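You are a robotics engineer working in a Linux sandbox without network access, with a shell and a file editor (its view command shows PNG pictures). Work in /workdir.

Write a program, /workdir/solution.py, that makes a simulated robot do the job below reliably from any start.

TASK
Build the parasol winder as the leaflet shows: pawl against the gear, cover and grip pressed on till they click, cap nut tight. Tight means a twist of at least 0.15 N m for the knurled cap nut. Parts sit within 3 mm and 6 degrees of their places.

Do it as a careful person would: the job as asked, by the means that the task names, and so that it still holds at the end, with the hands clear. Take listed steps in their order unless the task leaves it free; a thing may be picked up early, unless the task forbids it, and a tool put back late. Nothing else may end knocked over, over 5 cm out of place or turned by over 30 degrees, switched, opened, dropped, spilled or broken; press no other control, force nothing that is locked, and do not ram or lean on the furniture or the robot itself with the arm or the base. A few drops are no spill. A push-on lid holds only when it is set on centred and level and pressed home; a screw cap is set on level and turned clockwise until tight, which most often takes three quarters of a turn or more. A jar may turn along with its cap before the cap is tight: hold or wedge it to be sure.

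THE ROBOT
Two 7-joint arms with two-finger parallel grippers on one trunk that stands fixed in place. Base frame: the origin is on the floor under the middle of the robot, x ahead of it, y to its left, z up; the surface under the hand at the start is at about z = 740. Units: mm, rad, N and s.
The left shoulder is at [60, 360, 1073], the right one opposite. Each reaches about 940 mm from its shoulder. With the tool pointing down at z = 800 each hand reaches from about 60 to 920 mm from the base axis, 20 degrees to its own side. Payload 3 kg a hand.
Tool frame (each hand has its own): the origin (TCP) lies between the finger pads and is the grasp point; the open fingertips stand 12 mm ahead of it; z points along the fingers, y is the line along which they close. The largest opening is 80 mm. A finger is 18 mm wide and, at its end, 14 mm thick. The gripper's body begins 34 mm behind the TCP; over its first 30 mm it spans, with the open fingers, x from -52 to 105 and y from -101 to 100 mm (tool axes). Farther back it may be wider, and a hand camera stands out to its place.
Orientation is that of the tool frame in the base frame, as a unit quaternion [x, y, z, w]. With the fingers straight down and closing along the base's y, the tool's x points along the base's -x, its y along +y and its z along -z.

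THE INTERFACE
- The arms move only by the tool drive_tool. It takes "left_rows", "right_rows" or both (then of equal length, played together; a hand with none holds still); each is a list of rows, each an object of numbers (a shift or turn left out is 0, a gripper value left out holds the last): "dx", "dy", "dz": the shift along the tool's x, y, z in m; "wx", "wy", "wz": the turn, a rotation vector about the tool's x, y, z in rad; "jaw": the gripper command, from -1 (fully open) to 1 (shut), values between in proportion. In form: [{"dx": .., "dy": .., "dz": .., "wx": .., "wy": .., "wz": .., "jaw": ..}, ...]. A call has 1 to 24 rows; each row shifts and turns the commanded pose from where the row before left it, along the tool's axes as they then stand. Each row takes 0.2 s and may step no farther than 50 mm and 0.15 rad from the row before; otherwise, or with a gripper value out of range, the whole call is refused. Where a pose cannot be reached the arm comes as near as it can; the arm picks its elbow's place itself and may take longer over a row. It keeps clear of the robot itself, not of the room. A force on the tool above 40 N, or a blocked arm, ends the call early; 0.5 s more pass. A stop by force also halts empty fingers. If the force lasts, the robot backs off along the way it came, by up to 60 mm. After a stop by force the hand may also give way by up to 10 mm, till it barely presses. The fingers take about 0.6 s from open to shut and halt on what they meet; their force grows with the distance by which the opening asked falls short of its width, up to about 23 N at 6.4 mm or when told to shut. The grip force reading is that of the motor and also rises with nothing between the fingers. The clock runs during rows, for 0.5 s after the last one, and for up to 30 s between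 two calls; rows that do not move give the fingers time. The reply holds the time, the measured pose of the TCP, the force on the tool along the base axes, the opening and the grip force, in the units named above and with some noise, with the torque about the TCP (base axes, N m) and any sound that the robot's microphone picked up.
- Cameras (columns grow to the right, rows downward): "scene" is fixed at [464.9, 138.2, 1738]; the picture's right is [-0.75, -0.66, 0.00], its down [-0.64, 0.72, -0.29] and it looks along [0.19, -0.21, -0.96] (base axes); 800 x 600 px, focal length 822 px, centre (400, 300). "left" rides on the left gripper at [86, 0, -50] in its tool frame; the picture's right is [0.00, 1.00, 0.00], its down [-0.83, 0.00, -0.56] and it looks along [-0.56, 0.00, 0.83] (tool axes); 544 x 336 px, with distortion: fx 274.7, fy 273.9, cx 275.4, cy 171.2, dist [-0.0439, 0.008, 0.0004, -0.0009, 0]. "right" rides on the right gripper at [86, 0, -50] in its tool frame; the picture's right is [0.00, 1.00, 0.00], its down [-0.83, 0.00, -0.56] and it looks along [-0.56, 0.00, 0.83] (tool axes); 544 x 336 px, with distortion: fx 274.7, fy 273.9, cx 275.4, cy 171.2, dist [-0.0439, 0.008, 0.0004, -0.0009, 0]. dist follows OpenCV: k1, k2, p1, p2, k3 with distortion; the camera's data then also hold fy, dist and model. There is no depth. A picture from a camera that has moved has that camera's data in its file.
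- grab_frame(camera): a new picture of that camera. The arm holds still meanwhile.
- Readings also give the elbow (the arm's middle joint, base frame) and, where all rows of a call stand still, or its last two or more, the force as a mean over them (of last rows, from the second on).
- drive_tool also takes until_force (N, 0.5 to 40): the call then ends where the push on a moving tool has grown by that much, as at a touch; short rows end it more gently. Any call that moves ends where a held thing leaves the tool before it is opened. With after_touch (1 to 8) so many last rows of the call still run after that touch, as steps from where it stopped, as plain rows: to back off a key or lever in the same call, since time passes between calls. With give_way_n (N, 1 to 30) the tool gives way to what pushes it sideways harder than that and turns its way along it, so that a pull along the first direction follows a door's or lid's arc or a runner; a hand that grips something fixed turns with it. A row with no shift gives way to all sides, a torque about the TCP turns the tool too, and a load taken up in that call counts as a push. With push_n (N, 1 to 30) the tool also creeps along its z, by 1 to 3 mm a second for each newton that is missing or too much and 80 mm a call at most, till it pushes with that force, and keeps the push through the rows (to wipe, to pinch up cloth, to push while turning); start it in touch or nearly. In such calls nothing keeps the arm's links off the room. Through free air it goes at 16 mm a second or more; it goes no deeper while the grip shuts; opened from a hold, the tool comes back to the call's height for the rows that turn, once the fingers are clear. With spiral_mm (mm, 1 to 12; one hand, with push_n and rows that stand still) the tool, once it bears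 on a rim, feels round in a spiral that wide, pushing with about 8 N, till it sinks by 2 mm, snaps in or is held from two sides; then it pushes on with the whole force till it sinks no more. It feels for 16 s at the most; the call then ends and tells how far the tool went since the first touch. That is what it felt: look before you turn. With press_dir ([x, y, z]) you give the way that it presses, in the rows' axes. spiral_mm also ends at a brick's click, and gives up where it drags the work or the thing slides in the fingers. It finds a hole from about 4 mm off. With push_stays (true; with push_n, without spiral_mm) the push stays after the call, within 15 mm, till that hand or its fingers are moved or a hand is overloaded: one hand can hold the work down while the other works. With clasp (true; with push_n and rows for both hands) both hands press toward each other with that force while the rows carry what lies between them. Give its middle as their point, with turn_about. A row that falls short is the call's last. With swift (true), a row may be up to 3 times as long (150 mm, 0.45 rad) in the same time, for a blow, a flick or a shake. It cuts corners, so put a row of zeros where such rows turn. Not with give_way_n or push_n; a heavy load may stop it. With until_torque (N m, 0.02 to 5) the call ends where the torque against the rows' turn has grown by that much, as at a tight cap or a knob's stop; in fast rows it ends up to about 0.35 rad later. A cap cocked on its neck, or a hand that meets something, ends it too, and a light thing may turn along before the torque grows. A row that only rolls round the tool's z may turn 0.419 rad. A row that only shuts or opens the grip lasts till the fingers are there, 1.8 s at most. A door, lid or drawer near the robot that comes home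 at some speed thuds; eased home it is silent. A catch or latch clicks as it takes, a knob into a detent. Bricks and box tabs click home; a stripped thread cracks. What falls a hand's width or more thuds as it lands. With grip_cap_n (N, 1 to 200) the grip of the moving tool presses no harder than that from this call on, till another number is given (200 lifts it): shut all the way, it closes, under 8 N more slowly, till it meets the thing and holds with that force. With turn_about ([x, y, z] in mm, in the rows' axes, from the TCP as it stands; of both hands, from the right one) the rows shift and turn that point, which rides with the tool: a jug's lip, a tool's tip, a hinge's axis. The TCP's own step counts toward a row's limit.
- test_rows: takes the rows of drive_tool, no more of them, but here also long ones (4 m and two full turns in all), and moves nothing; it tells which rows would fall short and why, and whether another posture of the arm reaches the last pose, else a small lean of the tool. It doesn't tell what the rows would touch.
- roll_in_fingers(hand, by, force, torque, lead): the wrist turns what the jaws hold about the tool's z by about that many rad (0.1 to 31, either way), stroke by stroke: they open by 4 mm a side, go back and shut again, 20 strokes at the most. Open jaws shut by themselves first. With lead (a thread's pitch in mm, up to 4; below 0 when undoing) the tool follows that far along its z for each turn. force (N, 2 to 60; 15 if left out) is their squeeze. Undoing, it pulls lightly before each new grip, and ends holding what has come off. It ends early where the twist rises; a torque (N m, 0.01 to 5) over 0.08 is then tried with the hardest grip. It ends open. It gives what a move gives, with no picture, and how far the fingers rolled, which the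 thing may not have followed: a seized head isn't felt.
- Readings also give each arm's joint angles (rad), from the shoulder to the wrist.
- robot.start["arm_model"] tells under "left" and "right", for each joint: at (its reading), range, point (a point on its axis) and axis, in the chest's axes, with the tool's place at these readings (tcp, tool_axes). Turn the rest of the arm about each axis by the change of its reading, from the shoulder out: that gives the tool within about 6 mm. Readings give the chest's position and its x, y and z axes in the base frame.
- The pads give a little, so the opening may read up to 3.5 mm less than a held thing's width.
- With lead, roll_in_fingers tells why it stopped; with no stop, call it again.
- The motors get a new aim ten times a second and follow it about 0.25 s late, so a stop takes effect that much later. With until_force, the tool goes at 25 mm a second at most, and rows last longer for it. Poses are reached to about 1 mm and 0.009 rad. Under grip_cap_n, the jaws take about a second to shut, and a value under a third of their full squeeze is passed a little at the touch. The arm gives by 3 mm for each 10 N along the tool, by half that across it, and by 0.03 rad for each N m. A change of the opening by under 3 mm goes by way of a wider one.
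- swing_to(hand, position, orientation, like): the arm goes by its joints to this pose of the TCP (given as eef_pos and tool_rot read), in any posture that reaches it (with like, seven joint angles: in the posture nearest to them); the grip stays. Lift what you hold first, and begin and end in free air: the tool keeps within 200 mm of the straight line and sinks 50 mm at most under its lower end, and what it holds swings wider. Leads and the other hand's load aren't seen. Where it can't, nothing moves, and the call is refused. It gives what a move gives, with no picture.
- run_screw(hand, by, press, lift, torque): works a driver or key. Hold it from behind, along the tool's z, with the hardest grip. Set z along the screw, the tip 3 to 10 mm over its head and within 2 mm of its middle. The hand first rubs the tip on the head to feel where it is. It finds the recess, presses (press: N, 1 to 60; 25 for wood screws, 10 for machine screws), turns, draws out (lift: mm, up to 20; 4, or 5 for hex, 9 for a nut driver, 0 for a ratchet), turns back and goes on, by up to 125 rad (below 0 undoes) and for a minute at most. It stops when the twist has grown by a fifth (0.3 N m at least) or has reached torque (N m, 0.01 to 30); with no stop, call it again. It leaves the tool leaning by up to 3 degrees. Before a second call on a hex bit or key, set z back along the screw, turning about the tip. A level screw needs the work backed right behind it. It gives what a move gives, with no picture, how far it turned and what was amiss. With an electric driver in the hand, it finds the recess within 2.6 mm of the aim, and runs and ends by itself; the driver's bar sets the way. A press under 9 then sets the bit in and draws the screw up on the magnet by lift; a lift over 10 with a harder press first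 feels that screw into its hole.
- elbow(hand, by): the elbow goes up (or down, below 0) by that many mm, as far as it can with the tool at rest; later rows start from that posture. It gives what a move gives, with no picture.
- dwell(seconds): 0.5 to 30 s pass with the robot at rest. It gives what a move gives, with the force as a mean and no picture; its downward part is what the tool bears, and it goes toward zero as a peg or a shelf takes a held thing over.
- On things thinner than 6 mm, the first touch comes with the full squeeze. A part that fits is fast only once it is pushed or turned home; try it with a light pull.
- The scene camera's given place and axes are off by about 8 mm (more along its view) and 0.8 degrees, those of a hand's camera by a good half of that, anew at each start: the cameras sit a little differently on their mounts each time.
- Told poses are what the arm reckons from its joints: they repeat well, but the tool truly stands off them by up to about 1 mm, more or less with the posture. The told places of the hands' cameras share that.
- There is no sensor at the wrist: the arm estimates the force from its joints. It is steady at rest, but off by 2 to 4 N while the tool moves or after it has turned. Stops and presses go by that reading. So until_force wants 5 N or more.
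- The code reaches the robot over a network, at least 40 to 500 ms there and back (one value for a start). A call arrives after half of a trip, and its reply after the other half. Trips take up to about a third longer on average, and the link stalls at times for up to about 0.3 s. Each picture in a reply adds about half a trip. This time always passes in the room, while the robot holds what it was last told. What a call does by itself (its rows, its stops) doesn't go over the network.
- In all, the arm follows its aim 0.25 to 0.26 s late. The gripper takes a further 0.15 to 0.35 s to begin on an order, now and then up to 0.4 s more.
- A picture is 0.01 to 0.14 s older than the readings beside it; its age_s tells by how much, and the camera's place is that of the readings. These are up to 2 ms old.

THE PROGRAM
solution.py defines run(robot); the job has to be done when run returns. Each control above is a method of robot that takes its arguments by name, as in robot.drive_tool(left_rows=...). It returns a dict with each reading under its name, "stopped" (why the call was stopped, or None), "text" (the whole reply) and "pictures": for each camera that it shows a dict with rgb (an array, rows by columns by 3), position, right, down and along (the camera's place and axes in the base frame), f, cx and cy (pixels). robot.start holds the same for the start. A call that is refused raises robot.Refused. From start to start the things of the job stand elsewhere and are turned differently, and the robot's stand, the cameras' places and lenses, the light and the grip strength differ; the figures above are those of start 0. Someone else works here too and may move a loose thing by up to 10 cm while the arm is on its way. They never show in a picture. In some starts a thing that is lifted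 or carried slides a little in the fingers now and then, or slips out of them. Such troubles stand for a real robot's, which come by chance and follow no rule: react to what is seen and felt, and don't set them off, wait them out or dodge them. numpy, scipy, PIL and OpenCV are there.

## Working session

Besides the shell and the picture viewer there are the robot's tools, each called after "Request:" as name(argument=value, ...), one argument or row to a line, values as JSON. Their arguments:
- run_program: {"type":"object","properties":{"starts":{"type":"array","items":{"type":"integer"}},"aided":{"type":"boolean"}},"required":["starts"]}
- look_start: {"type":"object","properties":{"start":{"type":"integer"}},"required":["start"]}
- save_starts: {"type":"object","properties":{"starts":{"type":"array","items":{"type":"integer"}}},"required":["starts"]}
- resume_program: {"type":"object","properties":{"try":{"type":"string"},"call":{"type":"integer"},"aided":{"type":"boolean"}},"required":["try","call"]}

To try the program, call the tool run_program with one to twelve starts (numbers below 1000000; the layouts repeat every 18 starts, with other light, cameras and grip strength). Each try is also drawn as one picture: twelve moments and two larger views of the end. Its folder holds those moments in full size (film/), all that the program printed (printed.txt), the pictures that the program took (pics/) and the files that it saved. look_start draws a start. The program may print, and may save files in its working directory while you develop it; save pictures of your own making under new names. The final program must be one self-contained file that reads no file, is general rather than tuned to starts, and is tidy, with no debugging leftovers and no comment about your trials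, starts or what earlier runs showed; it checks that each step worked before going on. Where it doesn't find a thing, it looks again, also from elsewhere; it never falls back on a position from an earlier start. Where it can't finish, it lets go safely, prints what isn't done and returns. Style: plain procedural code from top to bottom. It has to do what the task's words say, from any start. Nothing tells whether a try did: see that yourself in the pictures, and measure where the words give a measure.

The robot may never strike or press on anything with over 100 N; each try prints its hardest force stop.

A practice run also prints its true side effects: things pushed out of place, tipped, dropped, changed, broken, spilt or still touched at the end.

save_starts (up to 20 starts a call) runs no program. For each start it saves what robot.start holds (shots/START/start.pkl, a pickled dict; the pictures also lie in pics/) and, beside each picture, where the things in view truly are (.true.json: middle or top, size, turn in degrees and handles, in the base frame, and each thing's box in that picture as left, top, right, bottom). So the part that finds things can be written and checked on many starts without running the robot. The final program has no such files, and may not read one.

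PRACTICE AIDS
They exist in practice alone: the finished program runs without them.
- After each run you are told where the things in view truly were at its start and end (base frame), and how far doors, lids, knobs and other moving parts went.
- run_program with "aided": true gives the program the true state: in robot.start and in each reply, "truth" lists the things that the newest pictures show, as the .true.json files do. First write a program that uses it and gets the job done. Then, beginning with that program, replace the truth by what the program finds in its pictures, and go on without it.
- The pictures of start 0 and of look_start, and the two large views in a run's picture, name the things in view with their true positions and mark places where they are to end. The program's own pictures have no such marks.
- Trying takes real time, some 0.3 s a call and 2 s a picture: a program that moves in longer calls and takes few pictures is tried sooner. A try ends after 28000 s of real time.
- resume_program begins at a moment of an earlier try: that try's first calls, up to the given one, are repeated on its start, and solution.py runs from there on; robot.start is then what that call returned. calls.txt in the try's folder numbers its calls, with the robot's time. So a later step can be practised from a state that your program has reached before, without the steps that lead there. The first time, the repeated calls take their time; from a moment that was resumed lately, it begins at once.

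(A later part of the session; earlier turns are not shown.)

```bash
cd /workdir && sed -n 420,860p solution.py
```

```text
def reading(hand, name):
    return np.array(world["reply"][f"{hand}_{name}"], float)


def tool(hand):
    return frame(reading(hand, "eef_pos"), Rotation.from_quat(reading(hand, "tool_rot")).as_matrix())


def hand_pose(place, yaw=0.0, pitch=0.0):
    """Fingers down; at yaw 0 the camera is on the robot's side, and a pitch above 0 raises it."""
    return shift(*place) @ turn(z=yaw) @ turn(y=pitch) @ DOWN


def arm_state(hand, joints):
    """The tool's pose at these joint angles, and its motion for each joint."""
    model = world["robot"].start["arm_model"][hand]
    pose = frame(world["robot"].start["chest position"], np.transpose(world["robot"].start["chest axes"]))
    axes, points = [], []
    for point, axis, angle in zip(np.array(model["point"]), np.array(model["axis"]), joints - model["at"]):
        axes.append(pose[:3, :3] @ axis)
        points.append(carry(pose, point))
        link = turn(*(axis * angle))
        link[:3, 3] = point - link[:3, :3] @ point
        pose = pose @ link
    pose = pose @ frame(model["tcp"], np.transpose(model["tool_axes"]))
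    return pose, np.c_[np.cross(axes, pose[:3, 3] - points) / 400, axes].T


def bearing(hand, pose):
    x, y, _ = pose[:3, 3] - world["robot"].start["arm_model"][hand]["point"][0]
    return np.arctan2(y, x)


def wrist_yaw(hand, pose):
    """The tool's turn about the vertical, counted within the range of the last joint."""
    axes = pose @ DOWN
    yaw = np.arctan2(axes[1, 0] - axes[0, 1], axes[0, 0] + axes[1, 1])
    middle = bearing(hand, pose) - HANDS[hand] * np.pi / 4
    return middle + wrap(yaw - middle)


def posture(hand, pose):
    """Joint angles, elbow up, that reach a pose, and how far they stay from their limits (below 0: no reach)."""
    low, high = np.transpose(world["robot"].start["arm_model"][hand]["range"])
    low[3] = max(low[3], 0.5)
    side, towards = HANDS[hand], bearing(hand, pose)
    joints = np.array([-side * towards, 0.5, 0, 1.9, 0, 0.75, side * (wrist_yaw(hand, pose) - towards)])
    ease = np.array([1, 1, 0.3, 1, 1, 1, 1])
    for _ in range(25):
        reached, motion = arm_state(hand, joints)
        error = np.r_[(pose[:3, 3] - reached[:3, 3]) / 400, turn_of(pose @ inv(reached))]
        if norm(error) < 0.002:
            return joints, min((joints - low).min(), (high - joints).min())
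        step = ease * (motion.T @ np.linalg.solve((motion * ease) @ motion.T + 0.002 * np.eye(6), error))
        joints = np.clip(joints + step / max(1, 2 * norm(step)), low, high)
    return joints, -1.0


def glide(hand, start, goal, step, spin):
    """Poses from start to goal in even steps, turning the way that the wrist can."""
    yaws = [wrist_yaw(hand, pose) for pose in (start, goal)]
    first, last = (pose @ turn(z=yaw) for pose, yaw in zip((start, goal), yaws))
    angle = abs(yaws[1] - yaws[0]) + norm(turn_of(inv(first) @ last))
    count = int(np.ceil(max(norm(goal[:3, 3] - start[:3, 3]) / step, angle / spin, 1e-6)))
    return [between(first, last, share) @ turn(z=-np.interp(share, (0, 1), yaws))
            for share in np.arange(1, count + 1) / count]


def rows_of(poses):
    rows = []
    for before, after in zip(poses, poses[1:]):
        step = inv(before) @ after
        values = np.r_[step[:3, 3] / 1000, turn_of(step)].tolist()
        rows.append(dict(zip(("dx", "dy", "dz", "wx", "wy", "wz"), values)))
    return rows


def route(hand, goals, step=40.0, spin=0.14):
    poses = [world["aim"][hand]]
    for goal in goals:
        poses += glide(hand, poses[-1], goal, step, spin)
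    return rows_of(poses)


def drive(hand, rows, **options):
    return command("drive_tool", **{f"{hand}_rows": rows}, **options)


def go(hand, *goals, step=40.0, spin=0.14, **options):
    """Moves through the poses. Rows count from the commanded pose, which is not told, so it is tracked here."""
    start = world["aim"][hand]
    rows = route(hand, goals, step, spin) + ([] if options else [STILL])
    for first in range(0, len(rows), 24):
        reply = drive(hand, rows[first:first + 24], **options)
        if reply["stopped"]:
            break
    miss = inv(goals[-1]) @ tool(hand)
    arrived = not reply["stopped"] and norm(miss[:3, 3]) < 4 and norm(turn_of(miss)) < 0.03
    trust = 0.25 + min(0.5, norm(goals[-1][:3, 3] - start[:3, 3]) / 400)
    world["aim"][hand] = between(goals[-1], tool(hand), trust) if arrived else tool(hand)
    return arrived


def swing(hand, goal):
    """Moves the empty hand by its joints, in stages; unlike rows, this keeps the elbow up and off the walls."""
    for pose in glide(hand, world["aim"][hand], goal, 220, 1.6):
        joints, margin = posture(hand, pose)
        try:
            require(margin > 0, "no posture")
            reply = command("swing_to", hand=hand, position=pose[:3, 3].tolist(), like=joints.tolist(),
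                            orientation=Rotation.from_matrix(pose[:3, :3]).as_quat().tolist())
        except RuntimeError:
            if not go(hand, pose, step=30):
                return False
            continue
        arrived = not reply["stopped"] and norm(tool(hand)[:3, 3] - pose[:3, 3]) < 4
        world["aim"][hand] = pose if arrived else tool(hand)
        if reply["stopped"]:
            return False
    return True


def rest(seconds=0.5):
    return command("dwell", seconds=seconds)


def open_to(hand, width, **options):
    drive(hand, [{"jaw": float(np.clip(1 - width / 40, -1, 1))}], **options)
    return float(reading(hand, "gripper_width"))


def at_height(pose, z):
    return shift(z=z - pose[2, 3]) @ pose


# ---------------------------------------------------------------- finding things

def hues(rgb):
    """Log colour as warmth, greenness and brightness."""
    return np.log(np.float32(rgb) + 8) @ np.array([[1, 0, -1], [-0.5, 1, -0.5], [1 / 3, 1 / 3, 1 / 3]], np.float32).T


def table_grid(step):
    x, y = np.meshgrid(np.arange(290.0, 1000, step), np.arange(-520.0, 520, step), indexing="ij")
    return np.dstack([x, y, np.full(x.shape, TABLE_HEIGHT + BOARD_THICKNESS)])


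def table_hue(views):
    """The hue that one camera gives the grey table, which fills most of the survey pictures."""
    return np.median([hues(view["rgb"][:200:4, ::4]) for view in views], axis=(0, 1, 2))


def find_board(views):
    """The housing's rough pose, from the green mat around it; None if no such mat shows."""
    cells = table_grid(3)
    green, seen = np.zeros(cells.shape[:2]), np.zeros(cells.shape[:2])
    for view in views:
        pixels = project(view, cells)
        hue = hues(sample(cv2.blur(view["rgb"], (3, 3)), pixels)) - world["grey"][view["hand"]]
        free = sample(view["free"], pixels, cv2.INTER_NEAREST) * (pixels[..., 1] < 225)
        green += free * (hue[..., 1] > 0.09) * (abs(hue[..., 0]) < 0.35)
        seen += free
    labels, count = ndimage.label(ndimage.binary_opening(green > 0.4 * seen + 0.1, iterations=2))
    if count == 0:
        return None
    mat = cells[labels == np.bincount(labels.ravel())[1:].argmax() + 1]
    middle, size, angle = cv2.minAreaRect(mat[:, :2].astype(np.float32))
    if abs(max(size) - 595) > 40 or abs(min(size) - 245) > 30:
        return None
    board = shift(*middle, mat[0, 2]) @ turn(z=np.radians(angle + 90 * (size[0] < size[1])))
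    poses = [board @ turn(z=yaw) @ shift(y=-35) for yaw in (0, np.pi)]
    return min(poses, key=lambda pose: (green / (seen + 0.1))[
        (abs(carry(inv(pose), cells)[..., :2]) < (100, 55)).all(-1)].mean())


def calibrate(views, housing):
    """One camera's mount and the housing's pose from views all round it, and how well they match."""
    shape, pole = SHAPES["housing"], SHAPES["pole"]
    seen = []
    for view in views:
        tries = [(housing @ turn(z=yaw), (grid(22, 22, 1) + depth * UP) @ view["pose"][:3, :3].T)
                 for yaw in np.linspace(-0.03, 0.03, 5) for depth in range(-15, 16, 3)]
        _, pose = best_shift([view], shape, tries, [(pole, housing)], 2)[0]
        pose = refine([view], shape, pose, (5, 5, 5, 0.02, 0.02, 0.03), (6, 6, 6, 5, 5, 4, 4, 3), [(pole, pose)])
        seen.append(inv(view["pose"]) @ pose)
    mount, play = np.eye(4), np.zeros((len(views), 6))
    spread = np.r_[(20, 20, 20, 0.05, 0.05, 0.05, 20, 20, 20, 0.05), np.tile((0.2,) * 3 + (0.0007,) * 3, len(views))]
    for reach in (0, 0, 0, 5, 5, 4, 4, 3, 3, 2, 2):
        normal, push = np.diag(spread ** -2), -np.r_[np.zeros(10), play.ravel()] * spread ** -2
        for i, view in enumerate(views):
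            camera = mounted(view, mount @ shift(*play[i, :3]) @ turn(*play[i, 3:]))["pose"]
            pose = housing if reach else camera @ seen[i]
            points, gain, offset, weight = match_edges(view, shape, pose, reach or 2, [(pole, pose)])
            offset = offset + ((points - carry(housing @ inv(pose), points)) * gain).sum(1)
            rows = np.zeros((len(points), len(spread)))
            rows[:, :6] = -np.c_[gain @ camera[:3, :3], np.cross(points - camera[:3, 3], gain) @ camera[:3, :3]]
            rows[:, 6:10] = np.c_[gain, np.cross(points - housing[:3, 3], gain)[:, 2]]
            rows[:, 10 + 6 * i:16 + 6 * i] = rows[:, :6]
            normal += rows.T @ (rows * weight[:, None])
            push += rows.T @ (weight * offset)
        step = np.linalg.solve(normal, push)
        mount = mount @ shift(*step[:3]) @ turn(*step[3:6])
        housing = shift(*step[6:9]) @ housing @ turn(z=step[9])
        play += step[10:].reshape(-1, 6)
    return mount, housing, min(agreement([mounted(view, mount)], shape, housing, [(pole, housing)]) for view in views)


def find_leaflet(views):
    """The pose of the leaflet that leans behind the board, or None."""
    shape, housing = SHAPES["leaflet"], world["poses"]["housing"]
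    offsets = grid(24, 14, 2) @ housing[:3, :3].T
    views = sorted(views, key=lambda view: -view["pose"][:3, 3] @ housing[:3, 1])[:6]
    tries = [(housing @ shift(x, 215 + y, -BOARD_THICKNESS) @ turn(z=yaw) @ turn(x=LEAFLET_SLOPE), offsets)
             for x, y, _ in grid(4, 2, 1) * [50, 28, 0] for yaw in np.radians((-4, -2, 0, 2, 4))]
    score, pose = best_shift(views, shape, tries)[0]
    return refine(views, shape, pose, (5, 5, 0.1, 0.001, 0.001, 0.03)) if score > 0.3 else None


def without_board_edges(view):
    """Mutes the long edges of board and housing, which would lend support to wrong poses of a part beside them."""
    across = np.zeros(view["rgb"].shape[:2] + (2,), np.float32)
    for name in ("board", "mat", "housing"):
        _, pixels, normals, _ = seen_edges(view, SHAPES[name], world["poses"]["board"])
        for pixel, normal in zip(pixels, normals):
            ends = np.rint(pixel + np.outer((-5, 5), normal[::-1] * (1, -1))).astype(int).tolist()
            cv2.line(across, *ends, normal.tolist(), 5)
    nx, ny, slope = across[..., :1], across[..., 1:], view["slope"]
    along = norm(slope[..., :3] * ny - slope[..., 3:] * nx, axis=2)
    slope[norm(slope[..., :3] * nx + slope[..., 3:] * ny, axis=2) > 4 * along] //= 20
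    view.pop("maps", None)
    return view


def beyond_board(points):
    """How far points lie outside the board's two pairs of edges; below 0 within."""
    return abs(carry(inv(world["poses"]["board"]), points)[..., :2] - (0, 35)) - (300, 125)


def ground(points):
    return world["poses"]["board"][2, 3] - BOARD_THICKNESS * (beyond_board(points).max(-1) > 0)


def support(name, points):
    """The height, at each point, of whatever a part may lie on there."""
    heights = ground(points)
    for other, pose in world["poses"].items():
        if other != name and tilt_of(pose) < 0.1:
            shape = SHAPES[other]
            heights = np.maximum(heights, pose[2, 3] + shape["top"][cells_of(shape, carry(inv(pose), points))])
    return heights


def set_down(name, axes, place, height):
    """A part's pose with these axes, its middle over the place and its lowest point at the height."""
    x, y, _ = place - carry(axes, SHAPES[name]["middle"])
    return shift(x, y, height - carry(axes, SHAPES[name]["corners"])[:, 2].min()) @ axes


def rest_turns(name, step, toppled):
    """The turns in which a part can rest, and whether it then leans on a step of up to that height."""
    shape, board = SHAPES[name], world["poses"]["board"]
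    for rest in [np.eye(4)] + TOPPLED[name] * toppled:
        size = np.ptp(carry(rest, shape["corners"])[:, :2], axis=0)
        folds = (FOLDS[name] or 360) if abs(rest[2, 2]) > 0.999 else 1
        for yaw in np.arange(0, 2 * np.pi / folds, 7 / size.max()):
            yield turn(z=yaw) @ rest, False
            for lean in np.arange(0, np.arcsin(min(0.75, 2 * step / size.min())), 7 / size.max())[1:]:
                for axis in (*board[:3, :2].T, *-board[:3, :2].T):
                    yield turn(*(lean * axis)) @ turn(z=yaw) @ rest, True


def rest_poses(name, place, reach, toppled):
    """Poses of a part over a place, each with the offsets at which it rests steadily on what is there.

    In a wide search, a long part may also lie with only one of its ends near the place.
    """
    shape, size = SHAPES[name], int(reach + SHAPES[name]["span"])
    heights = support(name, place + grid(size, size, 1)).reshape(2 * size + 1, -1)
    heights = ndimage.minimum_filter(heights, 5, output=np.float32)
    offsets, corner, stride = grid(reach, reach, 3), place - size, (1, len(heights), 0)
    for axes, leaning in rest_turns(name, np.ptp(heights), toppled):
        lies_long = name in ("spindle", "grip") and reach > 10 and abs(axes[2, 2]) < 0.5
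        for end in (-0.9, 0, 0.9) if lies_long else (0,):
            pose = set_down(name, axes, place + end * shape["middle"][2] * axes[:3, 2], 0)
            points = carry(pose, shape["skin"]).astype(np.float32)
            under = heights.take(np.add.outer(*(np.rint(steps).astype(int) @ stride for steps in (offsets, points - corner))))
            lifts = (under - points[:, 2]).max(1, keepdims=True)
            touching = under - points[:, 2] > lifts - 3.2
            sides = (points[:, :2] - points[:, :2].mean(0)) @ ring(1, 8).T > -3
            steady = (touching.astype(float) @ sides).all(1)
            if leaning:
                steady &= under.max(1, where=touching, initial=0) > under.min(1, where=touching, initial=1e4) + 4
            while steady.any():
                level = lifts[steady].min()
                group = steady & (lifts[:, 0] < level + 6)
                steady &= ~group
                unsure = leaning or level > world["poses"]["board"][2, 3] + 3
                fine = np.vstack([grid(1, 1, 1) - sink * UP for sink in ((0, 1.5, 3) if unsure else (0,))])
                yield shift(z=level) @ pose, ((offsets + (lifts - level) * UP)[group, None] + fine).reshape(-1, 3)


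def things_but(name, place, reach=160):
    """Shape and pose of the known things that may hide a place."""
    return [(SHAPES[other], pose) for other, pose in world["poses"].items()
            if other not in (name, "board", "leaflet")
            and norm(carry(pose, SHAPES[other]["corners"]) - place, axis=1).min() < reach]


def search(views, name, place, reach, toppled, shadow=0, guesses=()):
    """The pose near a place in which a part matches the views best, and how well."""
    shape, others = SHAPES[name], things_but(name, place, 60)
    if 0 < beyond_board(place).max() < 30:
        others.append((SHAPES["board"], shift(z=-0.5) @ world["poses"]["board"]))
    tried = best_shift(views, shape, rest_poses(name, place, reach, toppled))
    tried[5:] = [entry for entry in tried[5:] if tilt_of(entry[1]) < 0.01][:3]
    fits = [(0.0, shift(*place))]
    for _, pose in tried + best_shift(views, shape, [(guess, grid(reach, reach, 1)) for guess in guesses]):
        slack = 0.003 if tilt_of(pose) < 0.01 else 0.1
        pose = refine(views, shape, pose, (3, 3, 1, slack, slack, 0.2), (5, 4, 4, 3, 3, 2), others)
        fits.append((agreement(views, shape, pose, others) - 0.3 * slack, pose))
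    score, pose = max(fits, key=lambda entry: entry[0])
    return score * colour_fit(name, colour_of(views, name, pose) - shadow) ** 0.3, pose


def colour_fit(name, hue):
    leeway = np.array([0.09, 0.06, 0.3]) + 0.25 * np.abs(COLOURS[name]) * (1, 1, 0)
    return np.exp(-0.5 * (((hue - COLOURS[name]) / leeway) ** 2).sum(-1))


def colour_of(views, name, pose):
    covered = [hues(view["rgb"][silhouette(view, bodies_of(name, pose)) * view["free"] > 0])
               - world["grey"][view["hand"]] for view in views]
    return np.median(np.vstack(covered + [np.full(3, 9)]), axis=0)


def merit_map(views, name, cells, masked):
    """How much each cell shows the part's colour and, but for the plain cover, edges that run all ways."""
    bodies = [body for other in masked for body in bodies_of(other, world["poses"][other])]
    merit, seen = np.zeros(cells.shape[:2]), np.full(cells.shape[:2], 0.5)
    for view in views:
        unknown = view["free"] * (1 - silhouette(view, bodies, 3))
        fit = cv2.blur(unknown * colour_fit(name, hues(view["rgb"]) - world["grey"][view["hand"]]), (13, 13))
        if name != "cover":
            edges = np.array([cv2.blur(edge * unknown, (17, 17)) for edge in edge_maps(view)], np.float32) / 255
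            fit *= (edges[:4] * edges[4:]).mean(0)
        pixels = project(view, cells)
        merit += sample(fit * unknown, pixels)
        seen += sample(unknown, pixels, cv2.INTER_NEAREST)
    merit = ndimage.gaussian_filter(merit / seen, np.ptp(SHAPES[name]["corners"][:, 0]) / 9)
    return merit * (abs(carry(inv(world["poses"]["board"]), cells)[..., :2]) < (470, 310)).all(-1)


def likely_places(views, name):
    """Places that look like a part: on the board and the table, and on the winder where they did not at first."""
    low, high, known = table_grid(3), table_grid(3), set(world["poses"]) - {name, "board"}
    above = min(SHAPES[name]["middle"][2] * 1.3, 25)
    low[..., 2], high[..., 2] = ground(low) + above, support(name, high) + above
    on_ground = merit_map(views, name, low, known)
    on_top = merit_map(views, name, high, known - {*FIXED, "cover"})
    sight = np.float32([high[..., 2], ndimage.maximum_filter(on_top, 3)])
    first_heights, at_first = world["first_sight"].setdefault(name, sight)
    on_top -= at_first * (abs(high[..., 2] - first_heights) < 5)
    on_top *= ndimage.maximum_filter(high[..., 2] > low[..., 2] + 5, 11)
    places, least = [], 0.1 * max(on_ground.max(), on_top.max())
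    for cells, merit, count in ((low, on_ground, 6), (high, on_top, 4)):
        peaks = (merit == ndimage.maximum_filter(merit, 7)) & (merit > least)
        places += sorted(np.c_[-merit[peaks], cells[peaks]].tolist())[:count]
    return [np.array(place[1:]) for place in sorted(places)]


def best_views(views, name, place):
    """The nearest views that show a place."""
    others = things_but(name, place, 80)
    views = [view for view in views if not hidden(others, [place], view["pose"][:3, 3]).any()
             and sample(view["free"], project(view, place + grid(8, 8, 8)), cv2.INTER_NEAREST).all()]
    return sorted(views, key=lambda view: norm(view["pose"][:3, 3] - place))[:4]


def detect(views, name, toppled):
    """The scores and poses of a part's best matches anywhere in the views, the best first."""
    matches = []
    for place in likely_places(views, name):
        near = best_views(views, name, place)
        if len(near) > 1:
            matches.append(search(near, name, place, 8 + SHAPES[name]["span"] // 7, toppled))
            if matches[-1][0] > (0.5 if name in ("spindle", "grip", "spacer") else 0.38):
                break
    return sorted(matches, key=lambda match: -match[0])


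def turned_as_its_bore(views, spool):
    """The round spool's pose, turned so that the corners of its bore lie where the views are darkest."""
    points = carry(spool, np.c_[ring(6.2, 120), np.full(120, 18)])
    tone = sum(np.log(sample(view["rgb"], project(view, points))[:, 2] + 10.0) for view in views)
    return spool @ turn(z=np.angle(-tone @ np.exp(1j * np.pi * np.arange(120) / 10)) / 6)


def hole_contrast(views, cover):
    """How much the cover's hole stands out from the face round it; middling if no view shows that face."""
    points = carry(cover, np.c_[np.vstack([ring(7, 12), ring(17, 12)]), np.full(24, 42.6)])
    seen = [hues(sample(view["rgb"], project(view, points))) for view in views
            if carry(inv(cover), view["pose"][:3, 3])[2] > 80]
    return np.mean([norm(hue[:12] - hue[12:], axis=1) for hue in seen]) if seen else 0.4


def turned_as_its_hole(views, cover):
    """Of the four poses in which the cover has the same outline, the one that has its hole where it shows."""
    turns = [about(SHAPES["cover"]["middle"], turn(*axis)) for axis in np.pi * np.eye(4)[:, :3]]
    return max((cover @ half_turn for half_turn in turns), key=lambda pose: hole_contrast(views, pose))


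def pose_in_hand(view, name, held):
    """Where a held part is in the tool frame; it may have slid or turned between the pads."""
    shape, axes, pads = SHAPES[name], view["tool"][:3, :3], (0, 0, 6)
    slides = grid(7, 7, 0.5)[:, [0, 2, 1]]
    # The rounded grip's outline says little about its distance from the camera.
    doubt = 0.03 * norm(slides, axis=1) + 0.15 * (name == "grip") * abs(slides @ CAMERA[:3, 2])
    best = 0
    for pitch in np.linspace(-0.2, 0.2, 9):
        for yaw in np.linspace(-0.48, 0.48, 25) if name in ("pawl", "crank") else (-0.04, 0, 0.04):
            pose = view["tool"] @ about(pads, turn(y=pitch)) @ held @ turn(z=yaw)
            scores = sweep([view], shape, pose, slides @ axes.T, every=1) * (1 - doubt - abs(pitch))
            if scores.max() >= best:
                best, found = scores.max(), shift(*(axes @ slides[scores.argmax()])) @ pose
    found = refine([view], shape, found, (0.4, 0.5, 0.3, 0.005, 0.01, 0.04), (6, 5, 4, 4, 3, 2), axes=axes)
    return inv(view["tool"]) @ found


def pose_on_winder(views, name, seat):
    """A part's pose at or above its seat, and how well it matches the views; the grip swings with the crank."""
    shape, others = SHAPES[name], things_but(name, seat[:3, 3])
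    offsets = np.vstack([grid(2, 2, 1) + height * UP for height in np.arange(-3, SEATS[name][1] + 4)])
    yaws = np.linspace(-0.5, 0.5, 21) if FOLDS[name] and name != "spool" else [0]
    turns = [turn(z=yaw) for yaw in yaws]
    if name == "grip":
        turns = [about((-60, 0, 0), turn(z=yaw)) for yaw in np.linspace(-0.4, 0.4, 21)]
    _, pose = best_shift(views, shape, [(seat @ aside, offsets) for aside in turns], others, 1)[0]
    pose = refine(views, shape, pose, (1, 1, 1, 0.02, 0.02, 0.1), (6, 6, 5, 4, 3, 2), others)
    return agreement(views, shape, pose, others), pose
```

```bash
cd /workdir && sed -n 860,1280p solution.py
```

```text
    return agreement(views, shape, pose, others), pose


def spindle_pose(views, gear):
    """The fitted spindle's pose now; the pose of the gear, if given, suggests two ways in which it may have turned."""
    shape, last = SHAPES["spindle"], world["poses"]["spindle"]
    others = things_but("spindle", last[:3, 3])
    yaws = [0] if gear is None else [0, *(yaw_of(gear) - yaw_of(last) + np.radians((0, 30)))]
    fits = [refine(views, shape, last @ turn(z=yaw), (0.5, 0.5, 0.2, 0.01, 0.01, 0.05), others=others) for yaw in yaws]
    return max(fits, key=lambda pose: agreement(views, shape, pose, others))


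# ---------------------------------------------------------------- planning

# The ways to hold each part: its width there, the place along its x, the heights between which
# the pads touch it, and the hand's possible turns in degrees.
ANY_TURN, FLATS, TOOTH_GAPS, RIBS = range(0, 360, 15), range(0, 360, 60), range(15, 360, 30), range(0, 360, 18)
HOLDS = {"bush": [(24, 0, 12, 18.6, ANY_TURN), (16, 0, 0, 7, ANY_TURN)],
         "spindle": [(11, 0, 48, 72, FLATS), (11, 0, 63, 72, FLATS), (12, 0, 54, 61, ANY_TURN),
                     (12, 0, 36, 43, ANY_TURN), (10, 0, 2, 8, ANY_TURN)],
         "spool": [(38, 0, 8, 18, ANY_TURN), (38, 0, 12, 18, ANY_TURN)],
         "gear": [(40, 0, 1.5, 8, TOOTH_GAPS), (40, 0, 3.5, 8, TOOTH_GAPS), (40, 0, 0, 4.5, TOOTH_GAPS)],
         "pawl": [(14, -1, 2, 9, (0, 180)), (14, -1, 4, 9, (0, 180))],
         "spacer": [(23, 0, 4, 14, ANY_TURN), (23, 0, 8, 14, ANY_TURN), (23, 0, 0, 6, ANY_TURN)],
         "cover": [(58, 14, 34, 43, (0, 180))] + [(58, x, 15, 27, (0, 180)) for x in (-22, 58)],
         "crank": [(24, 0, 4, 16, (-20, 0, 20, 160, 180, 200)), (24, 0, 11.2, 16, ANY_TURN),
                   (8, 60.3, 14, 27, ANY_TURN), (8, 60.3, 18.5, 22.5, (90, 270))],
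         "nut": [(26, 0, 2, 10, RIBS), (26, 0, 5, 10, RIBS), (26, 0, 0, 6, RIBS)],
         "grip": [(22, 0, 14, 38, ANY_TURN), (22, 0, 26, 38, ANY_TURN), (22, 0, 15, 22, ANY_TURN),
                  (22, 0, 2, 9, ANY_TURN)]}
# Each part's place on the housing, and how far above it the part first meets the others and is let go.
SEATS = {"bush": (shift(-18, 0, 44.6), 12, 6), "spindle": (shift(-18, 0, 47.4), 16, 0),
         "spool": (shift(-18, 0, 67), 64, 14), "gear": (shift(-18, 0, 85), 46, 3),
         "pawl": (shift(20, 11, 85.3) @ turn(z=np.radians(229)), 9.5, 0), "spacer": (shift(-18, 0, 93), 38, 1),
         "cover": (shift(-18, 0, 56), 75, 0), "crank": (shift(-18, 0, 107), 24, 0),
         "nut": (shift(-18, 0, 123), 8, 0), "grip": (shift(42, 0, 117), 18, 0)}
# How far above its place a part may stand once it is set on.
PROUD = dict.fromkeys(ORDER, 2.0) | {"nut": 10.0}
KEYED = ("spool", "gear", "crank")
# The hand behind its fingers as boxes: palm, back, wrist, the block on one side, the camera and its stalk on the other.
HAND_BODY = np.array([[(-22, -102, -60), (22, 102, -34)], [(-31, -104, -160), (31, 104, -60)],
                      [(-50, -50, -220), (50, 50, -98)], [(-55, -20, -98), (-22, 20, -42)],
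                      [(68, -18, -86), (107, 18, -48)], [(22, -10, -98), (80, 10, -70)]], float)
TRAVEL_HEIGHT = TABLE_HEIGHT + 205
PARKED = {hand: hand_pose((390, side * 370, TABLE_HEIGHT + 260)) for hand, side in HANDS.items()}


def obstacles(*but):
    """Points on all known things."""
    clouds = [carry(pose, SHAPES[name]["edges"][:, :3]) for name, pose in world["poses"].items() if name not in but]
    if "leaflet" in world["poses"]:
        clouds.append(carry(world["poses"]["leaflet"], grid(216, 152, 8) + (0, 154, 3)))
    return np.vstack(clouds)


def hand_boxes(width):
    return np.vstack([finger_boxes(width), HAND_BODY])


def clearance(pose, width, cloud):
    """The gap between the hand and the points of a cloud, up to 15; below 0 at the ground or near the walls."""
    boxes = hand_boxes(width)
    corners = carry(pose, box_corners(boxes))
    x, y, _ = carry(inv(world["poses"]["board"]), corners).T
    if (corners[..., 2] - ground(corners)).min() < 0.3 or abs(x).max() > 555 or y.max() > 365:
        return -1.0
    points = carry(inv(pose), cloud[cloud[:, 2] > corners[..., 2].min() - 0.3])
    points = points[norm(points[:, :2], axis=1) < 125, None]
    return norm(np.maximum(np.maximum(boxes[:, 0] - points, points - boxes[:, 1]), 0), axis=2).min(initial=15)


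def fits_hand(name, grasp, width):
    """Whether a part and the open hand stay out of each other."""
    boxes, points = hand_boxes(width + 6), carry(inv(grasp), SHAPES[name]["skin"])[:, None]
    return not (((points > boxes[:, 0]) & (points < boxes[:, 1])).all(2).any()
                or inside(SHAPES[name], carry(grasp, box_corners(boxes))).any())


def travel_pose(pose):
    return at_height(pose, max(pose[2, 3], TRAVEL_HEIGHT))


def in_reach(hand, *poses):
    """Whether the arm reaches the poses, with fingers and wrist clear of the other arm where that is parked."""
    for pose in poses:
        ends = carry(pose, [(0, 0, 0), (0, 0, -320)])[:, :2]
        gaps = norm(ends - PARKED[OTHER[hand]][:2, 3], axis=1)
        if (HANDS[hand] * ends[:, 1] < -260).any() or (gaps < 235).any() or posture(hand, pose)[1] < 0.1:
            return False
    return True


def grasps(name, pitches):
    """Poses of the tool in a part's frame, each with the part's width there and a cost."""
    rise = world["poses"][name][2, :2]
    for width, x, low, high, turns in HOLDS[name]:
        for spin in np.radians(turns) + (np.arctan2(rise[1], rise[0]) if turns is ANY_TURN else 0):
            for pitch in pitches:
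                grasp = hand_pose((x, 0, (low + high) / 2), spin, pitch) @ shift(z=(high - low) / 2 - 12)
                yield grasp, width, 2 * abs(pitch) + 4 / (high - low)


def rough_grasps(name):
    """As grasps, but from any side, for a part that lies awkwardly; it squares itself between the pads."""
    pose, shape = world["poses"][name], SHAPES[name]
    for yaw, pitch, side in product(np.radians(ANY_TURN), np.arange(-0.36, 1, 0.12), (0, -1, 1)):
        grasp = inv(pose) @ hand_pose(carry(pose, shape["skin"].mean(0)), yaw, pitch)
        grasp = grasp @ shift(side * max(6, np.ptp(carry(inv(grasp), shape["skin"])[:, 0]) / 4))
        points = carry(inv(grasp), shape["edges"][:, :3])
        x, y, z = points[abs(points[:, 0]) < 10].T
        for depth in (3.8, *np.maximum(min(np.ptp(z), 24) * np.array([0.55, 0.75]), 4)):
            held = z < z.min() + depth
            width = np.ptp(y[held])
            taper = width - np.ptp(y[z < z.min() + depth - 2.5])
            slant = width - np.ptp(y[held & (abs(x) < abs(x[held]).min() + 3)])
            if width < 70 and taper < 1.5:
                yield (grasp @ shift(0, y[held].min() + width / 2, z.min() + depth - 12), width,
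                       2 * abs(pitch) + abs(side) + slant / 3 + 12 / depth)


def alike(name, pose):
    """The poses that look the same as this one."""
    count = FOLDS[name] or 24
    return [pose @ turn(z=2 * np.pi * k / count) for k in range(count)]


def strain(hand, pose):
    """How far a pose is from the hand's easiest: on its own side, fingers down, wrist in mid range."""
    twist = wrist_yaw(hand, pose) - bearing(hand, pose) + HANDS[hand] * np.pi / 4
    return 0.03 * twist ** 2 + tilt_of(pose @ DOWN) + max(0, -HANDS[hand] * pose[1, 3]) / 300


def times_missed(pose):
    """How often a grasp with nearly this pose of the tool has failed."""
    steps = [inv(pose) @ missed for missed in world["missed"]]
    return sum(norm(step[:3, 3]) < 10 and norm(turn_of(step)) < 0.3 for step in steps)


def can_get_to(hand, pose, opening, cloud):
    """Whether the open hand can come straight down to a pose."""
    return (in_reach(hand, pose, travel_pose(pose))
            and all(clearance(shift(z=height) @ pose, opening, cloud) > 0.5 for height in range(12, 72, 12)))


def plan(name, hands, holds, goals_for):
    """The easiest way to move a part, or None; goals_for gives the poses to which a hold may bring it, with costs."""
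    cloud, options = obstacles(name), []
    for grasp, width, cost in holds:
        pose = world["poses"][name] @ grasp
        room = clearance(pose, width + 6, cloud) if pose[2, 2] < -0.4 and fits_hand(name, grasp, width) else 0
        goals = list(goals_for(grasp, width)) if room > 1.5 else []
        for hand in hands if goals else ():
            effort = cost + strain(hand, pose) + 5 / room + 2 * times_missed(pose)
            move = dict(name=name, hand=hand, grasp=grasp, width=width, opening=width + 6 + min(room - 1.5, 8))
            options.append((effort + min(extra for _, extra in goals), effort, goals, move))
    least, best = np.inf, None
    for bound, effort, goals, move in sorted(options, key=lambda option: option[0]):
        hand, grasp, pose = move["hand"], move["grasp"], world["poses"][name] @ move["grasp"]
        if bound + 0.5 > least:
            break
        for goal, extra in goals if can_get_to(hand, pose, move["opening"], cloud) else ():
            end = goal @ grasp
            total = effort + extra + strain(hand, end)
            room = clearance(end, move["width"] + 6, cloud) if total + 0.3 < least else 0
            if room > 1 and total + 5 / room < least and in_reach(hand, end, travel_pose(end)):
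                least, best = total + 5 / room, dict(move, goal=goal, aside=False)
    return best


def plan_fitting(name, hands, pitches=(0, -0.17, 0.17, -0.35, 0.35)):
    """A move to the part's place, with the hand close enough to the bore to push the part home."""
    seat, _, drop = SEATS[name]
    goals = [(goal, 0) for goal in alike(name, world["poses"]["housing"] @ shift(z=drop) @ seat)]
    return plan(name, hands, grasps(name, pitches), lambda grasp, _: goals if norm(grasp[:2, 3]) < 19 else [])


def free_spot(name):
    """A flat place within easy reach of both hands that has room round it."""
    radius = SHAPES[name]["span"] / 2
    spots = carry(world["poses"]["board"], grid(270, 170, 15) - (0, 50, 0))
    spots = spots[abs(beyond_board(spots).max(1)) > radius + 20]
    room = spatial.KDTree(obstacles(name, "board")[:, :2]).query(spots[:, :2])[0]
    return spots[(np.minimum(room, radius + 90) - norm(spots[:, :2] - (520, 0), axis=1) / 8).argmax()]


def tipping_angle(name, axes):
    """How far a part that rests with these axes can lean towards +x and still fall back."""
    leans = np.arange(0, 1.5, 0.03)
    x, _, z = carry(axes, SHAPES[name]["skin"] - SHAPES[name]["skin"].mean(0)).T
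    heights = (np.outer(np.sin(leans), x) - np.outer(np.cos(leans), z)).max(1)
    before_fall = np.cumprod(heights > np.maximum.accumulate(heights) - 0.5)
    return leans[(heights * before_fall).argmax()]


def ways_to_rest(name, spot, grasp, width):
    """Poses in which a held part may be let go at a spot, with their costs; upright is best, but for the spindle.

    Where the hand cannot set the part down flat, the part leans a little, or is let go just above the ground.
    """
    floor, hand = ground(spot) + 1, carry(grasp, box_corners(hand_boxes(width + 6)))
    for rest in [np.eye(4)] * (name != "spindle") + TOPPLED[name]:
        if FOLDS[name] != 1:
            rest = rest @ turn(z=-np.pi / 2 - np.arctan2(grasp[1, 2], grasp[0, 2]))
        rest = turn(z=-np.arctan2((rest @ grasp)[1, 2], (rest @ grasp)[0, 2])) @ rest
        tipping = min(tipping_angle(name, turn(z=aside) @ rest) for aside in (-0.6, -0.3, 0, 0.3, 0.6))
        for share in (0, 0.25, 0.5, 0.75):
            goal = set_down(name, turn(y=share * tipping) @ rest, spot, floor)
            fall = max(0, floor - carry(goal, hand)[..., 2].min())
            if fall < np.clip(40 * tipping ** 2, 18, 30) and (goal @ grasp)[2, 2] < -0.3:
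                for yaw in np.radians(ANY_TURN[::2]):
                    yield about(spot, turn(z=yaw)) @ shift(z=fall) @ goal, 10 * tilt_of(rest) + 4 * share + fall / 5


def plan_setting_down(name, hands, holds):
    spot = free_spot(name)
    move = plan(name, hands, holds, lambda grasp, width: ways_to_rest(name, spot, grasp, width))
    return move and dict(move, aside=True)


def plan_move(name, hands=HANDS):
    """A move to the part's place if there is one, else to a free spot; a toppled spindle is fitted aslant."""
    return (name == ORDER[len(world["fitted"])] and plan_fitting(name, hands)
            or name == "spindle" and plan_fitting(name, hands, np.radians(range(-90, 91, 10)))
            or plan_setting_down(name, hands, grasps(name, np.radians(range(-170, 181, 10)))))


def plan_rough_move(name):
    return plan_setting_down(name, HANDS, rough_grasps(name))


def in_the_way(name, planner):
    """A loose part that keeps the hands from this one, or None."""
    poses, middle = dict(world["poses"]), carry(world["poses"][name], SHAPES[name]["middle"])
    gaps = {other: norm(carry(pose, SHAPES[other]["skin"]) - middle, axis=1).min()
            for other, pose in poses.items() if other in ORDER and other not in world["fitted"] + [name]}
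    blocking = None
    for other in sorted(gaps, key=gaps.get):
        if gaps[other] < 120 and not blocking:
            del world["poses"][other]
            blocking = planner(name) and other
    world["poses"] = poses
    return blocking


def aimed(place, distance, yaw, pitch):
    """The tool pose at which its camera looks at a place."""
    return hand_pose(place, yaw, pitch) @ shift(*-carry(CAMERA, distance * UP))


def outlooks(hand, place, yaw, others=(), spread=0.6, used=()):
    """Two new poses, one on each side of a yaw, from which a hand's camera best sees a place past the others."""
    cloud, poses = obstacles(), []
    for side in (-1, 1):
        tries = []
        for aside, pitch, distance in product(np.arange(-2.4, 3, 0.3), (0, 0.35, -0.3), (135, 165, 200)):
            pose = aimed(place, distance, yaw + side * aside, pitch)
            unseen = hidden(others, place + grid(8, 8, 8), carry(pose, CAMERA[:3, 3])).sum()
            tries.append((abs(aside - spread) + 2 * abs(pitch) + distance / 40 + 2 * unseen, pose))
        for _, pose in sorted(tries, key=lambda entry: entry[0]):
            if (all(norm(carry(pose, CAMERA[:3, 3]) - carry(other, CAMERA[:3, 3])) > 70 for other in (*poses, *used))
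                    and clearance(shift(z=-12) @ pose, 80, cloud) >= 15 and in_reach(hand, pose, travel_pose(pose))):
                poses.append(pose)
                break
    return poses


# ---------------------------------------------------------------- looking round

def look(hand, holding=False):
    rest()
    picture = command("grab_frame", camera=hand)["pictures"][hand]
    return dict(make_view(picture, reading(hand, "gripper_width") + 8 * holding, world["mount"][hand]), hand=hand)


def travel(hand, pose):
    """Goes up, across and down to a pose; a held part is carried slowly."""
    above, over = travel_pose(world["aim"][hand]), travel_pose(pose)
    if world["held"]:
        arrived = go(hand, above, over, pose, step=30)
        check_hold()
    else:
        arrived = ((above[2, 3] < world["aim"][hand][2, 3] + 16 or go(hand, above, step=30)) and swing(hand, over)
                   and (over[2, 3] < pose[2, 3] + 0.1 or go(hand, pose, step=30)))
    require(arrived, f"the {hand} hand did not get where it should")


def rise(hand):
    if tool(hand)[2, 3] < TRAVEL_HEIGHT - 5:
        go(hand, shift(z=25) @ world["aim"][hand] if world["held"] else world["aim"][hand] @ shift(z=-25), step=6)
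        go(hand, travel_pose(world["aim"][hand]), step=25)


def park(hand):
    if norm(tool(hand)[:3, 3] - PARKED[hand][:3, 3]) > 20:
        travel(hand, PARKED[hand])


def take_turn(hand):
    """Parks the other hand, and puts the winder where this hand's camera and joints reckon it to be."""
    park(OTHER[hand])
    if hand in world["housing"]:
        change = world["housing"][hand] @ inv(world["poses"]["housing"])
        for name in FIXED + tuple(world["fitted"]):
            world["poses"][name] = change @ world["poses"][name]


def views_from(hand, poses):
    take_turn(hand)
    if reading(hand, "gripper_width") < 75:
        rise(hand)
        open_to(hand, 80)
    views = []
    for pose in poses:
        if in_reach(hand, pose):
            travel(hand, pose)
            views.append(look(hand))
    return views


def survey():
    """Views of the whole table, by each hand of its own side, and from another direction each time."""
    yaw = (0, 0.9, -0.6, 1.8)[world["surveys"] % 4]
    world["surveys"] += 1
    spots = [(400, 290), (520, 290), (640, 290), (750, 290), (750, 90), (640, 90), (500, 90), (360, 90)]
    return [view for hand, side in HANDS.items() for view in views_from(hand, [
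        hand_pose((x, side * y, TABLE_HEIGHT + 190), -side * yaw, 0.1 * (x < 700)) for x, y in spots])]


def find_winder():
    """Finds the board, the housing and the leaflet, calibrates both hand cameras, and gives the survey's views."""
    views = []
    for _ in range(3):
        views += survey()
        world["grey"] = {hand: table_hue([view for view in views if view["hand"] == hand]) for hand in HANDS}
        housing = find_board(views)
        if housing is not None:
            break
    require(housing is not None, "the board was not found")
    for hand, side in HANDS.items():
        for aside in (0, 0.25, -0.25):
            around = views_from(hand, [
                aimed(carry(housing, 50 * UP), distance, -side * (yaw + aside), pitch) for yaw, pitch, distance in
                [(-0.6, 0, 150), (0.3, -0.25, 180), (1.3, 0, 150), (2.0, 0.45, 160), (2.9, 0, 150)]])
            world["mount"][hand], seen, quality = calibrate(around, housing)
            if quality > 0.28:
                break
        require(quality > 0.22, "the housing was not recognised")
        world["poses"].update(dict.fromkeys(FIXED, seen))
        housing = world["housing"][hand] = seen
    views = [mounted(view, world["mount"][view["hand"]]) for view in views]
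    leaflet = find_leaflet(views)
    if leaflet is not None:
        world["poses"]["leaflet"] = leaflet
    return [without_board_edges(view) for view in views]


def find_parts(views, names):
    for name in COLOURS:
        if name in names:
            matches = detect(views, name, False)
            if matches and matches[0][0] > 0.25:
                world["poses"][name] = matches[0][1]


def locate(hand, name, yaw):
    """Measures a loose part from close by, and from further round unless it clearly stands; its score, 0 if gone."""
    known, views, used = world["poses"][name], [], []
    place = carry(known, SHAPES[name]["middle"])
    for spread in (0.6, 1.6):
        around = outlooks(hand, place, yaw, things_but(name, place, 80), spread, used)
        used += around
        views += [without_board_edges(view) for view in views_from(hand, around)]
        score, pose = search(views, name, place, 9, True, HAND_SHADOW, [known])
        if score > 0.38 and tilt_of(pose) < 0.05:
            break
    if score < 0.26:
        del world["poses"][name]
        return 0
    if name in ("spool", "cover"):
        pose = (turned_as_its_bore if name == "spool" else turned_as_its_hole)(views, pose)
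    world["poses"][name] = pose
    return score


def nearer_hand(pose):
    return "left" if pose[1, 3] > 0 else "right"


def survey_for(name):
    """Surveys the table anew and looks closely at whatever may be the part; tells whether it was found."""
    views = [without_board_edges(view) for view in survey()]
    best, found = 0, None
    for score, pose in detect(views, name, True)[:4]:
        if score > 0.15 and best < 0.36:
            world["poses"][name] = pose
            score = locate(nearer_hand(pose), name, 0)
            if score > best:
                best, found = score, world["poses"][name]
    if best:
        world["poses"][name] = found
    else:
        others = set(ORDER) - {name, *world["fitted"]}
        for other in others:
            world["poses"].pop(other, None)
        find_parts(views, others)
    return best > 0


def inspect(hand, name):
    """Looks for a part at or above its place, and at the spindle; gives how much too high it sits, or infinity."""
    take_turn(hand)
    seat = world["poses"]["housing"] @ SEATS[name][0]
    place = carry(seat, SHAPES[name]["middle"])
    world["poses"].setdefault(name, shift(z=SEATS[name][1] / 2) @ seat)
    views = views_from(hand, outlooks(hand, place + 15 * UP * (place[2] < seat[2, 3] + 10), 0))
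    score, pose = pose_on_winder(views, name, seat)
    if score < (0.38 if name == "cover" else 0.3):
        if name not in world["fitted"]:
            del world["poses"][name]
        return np.inf
    world["poses"][name] = pose
```

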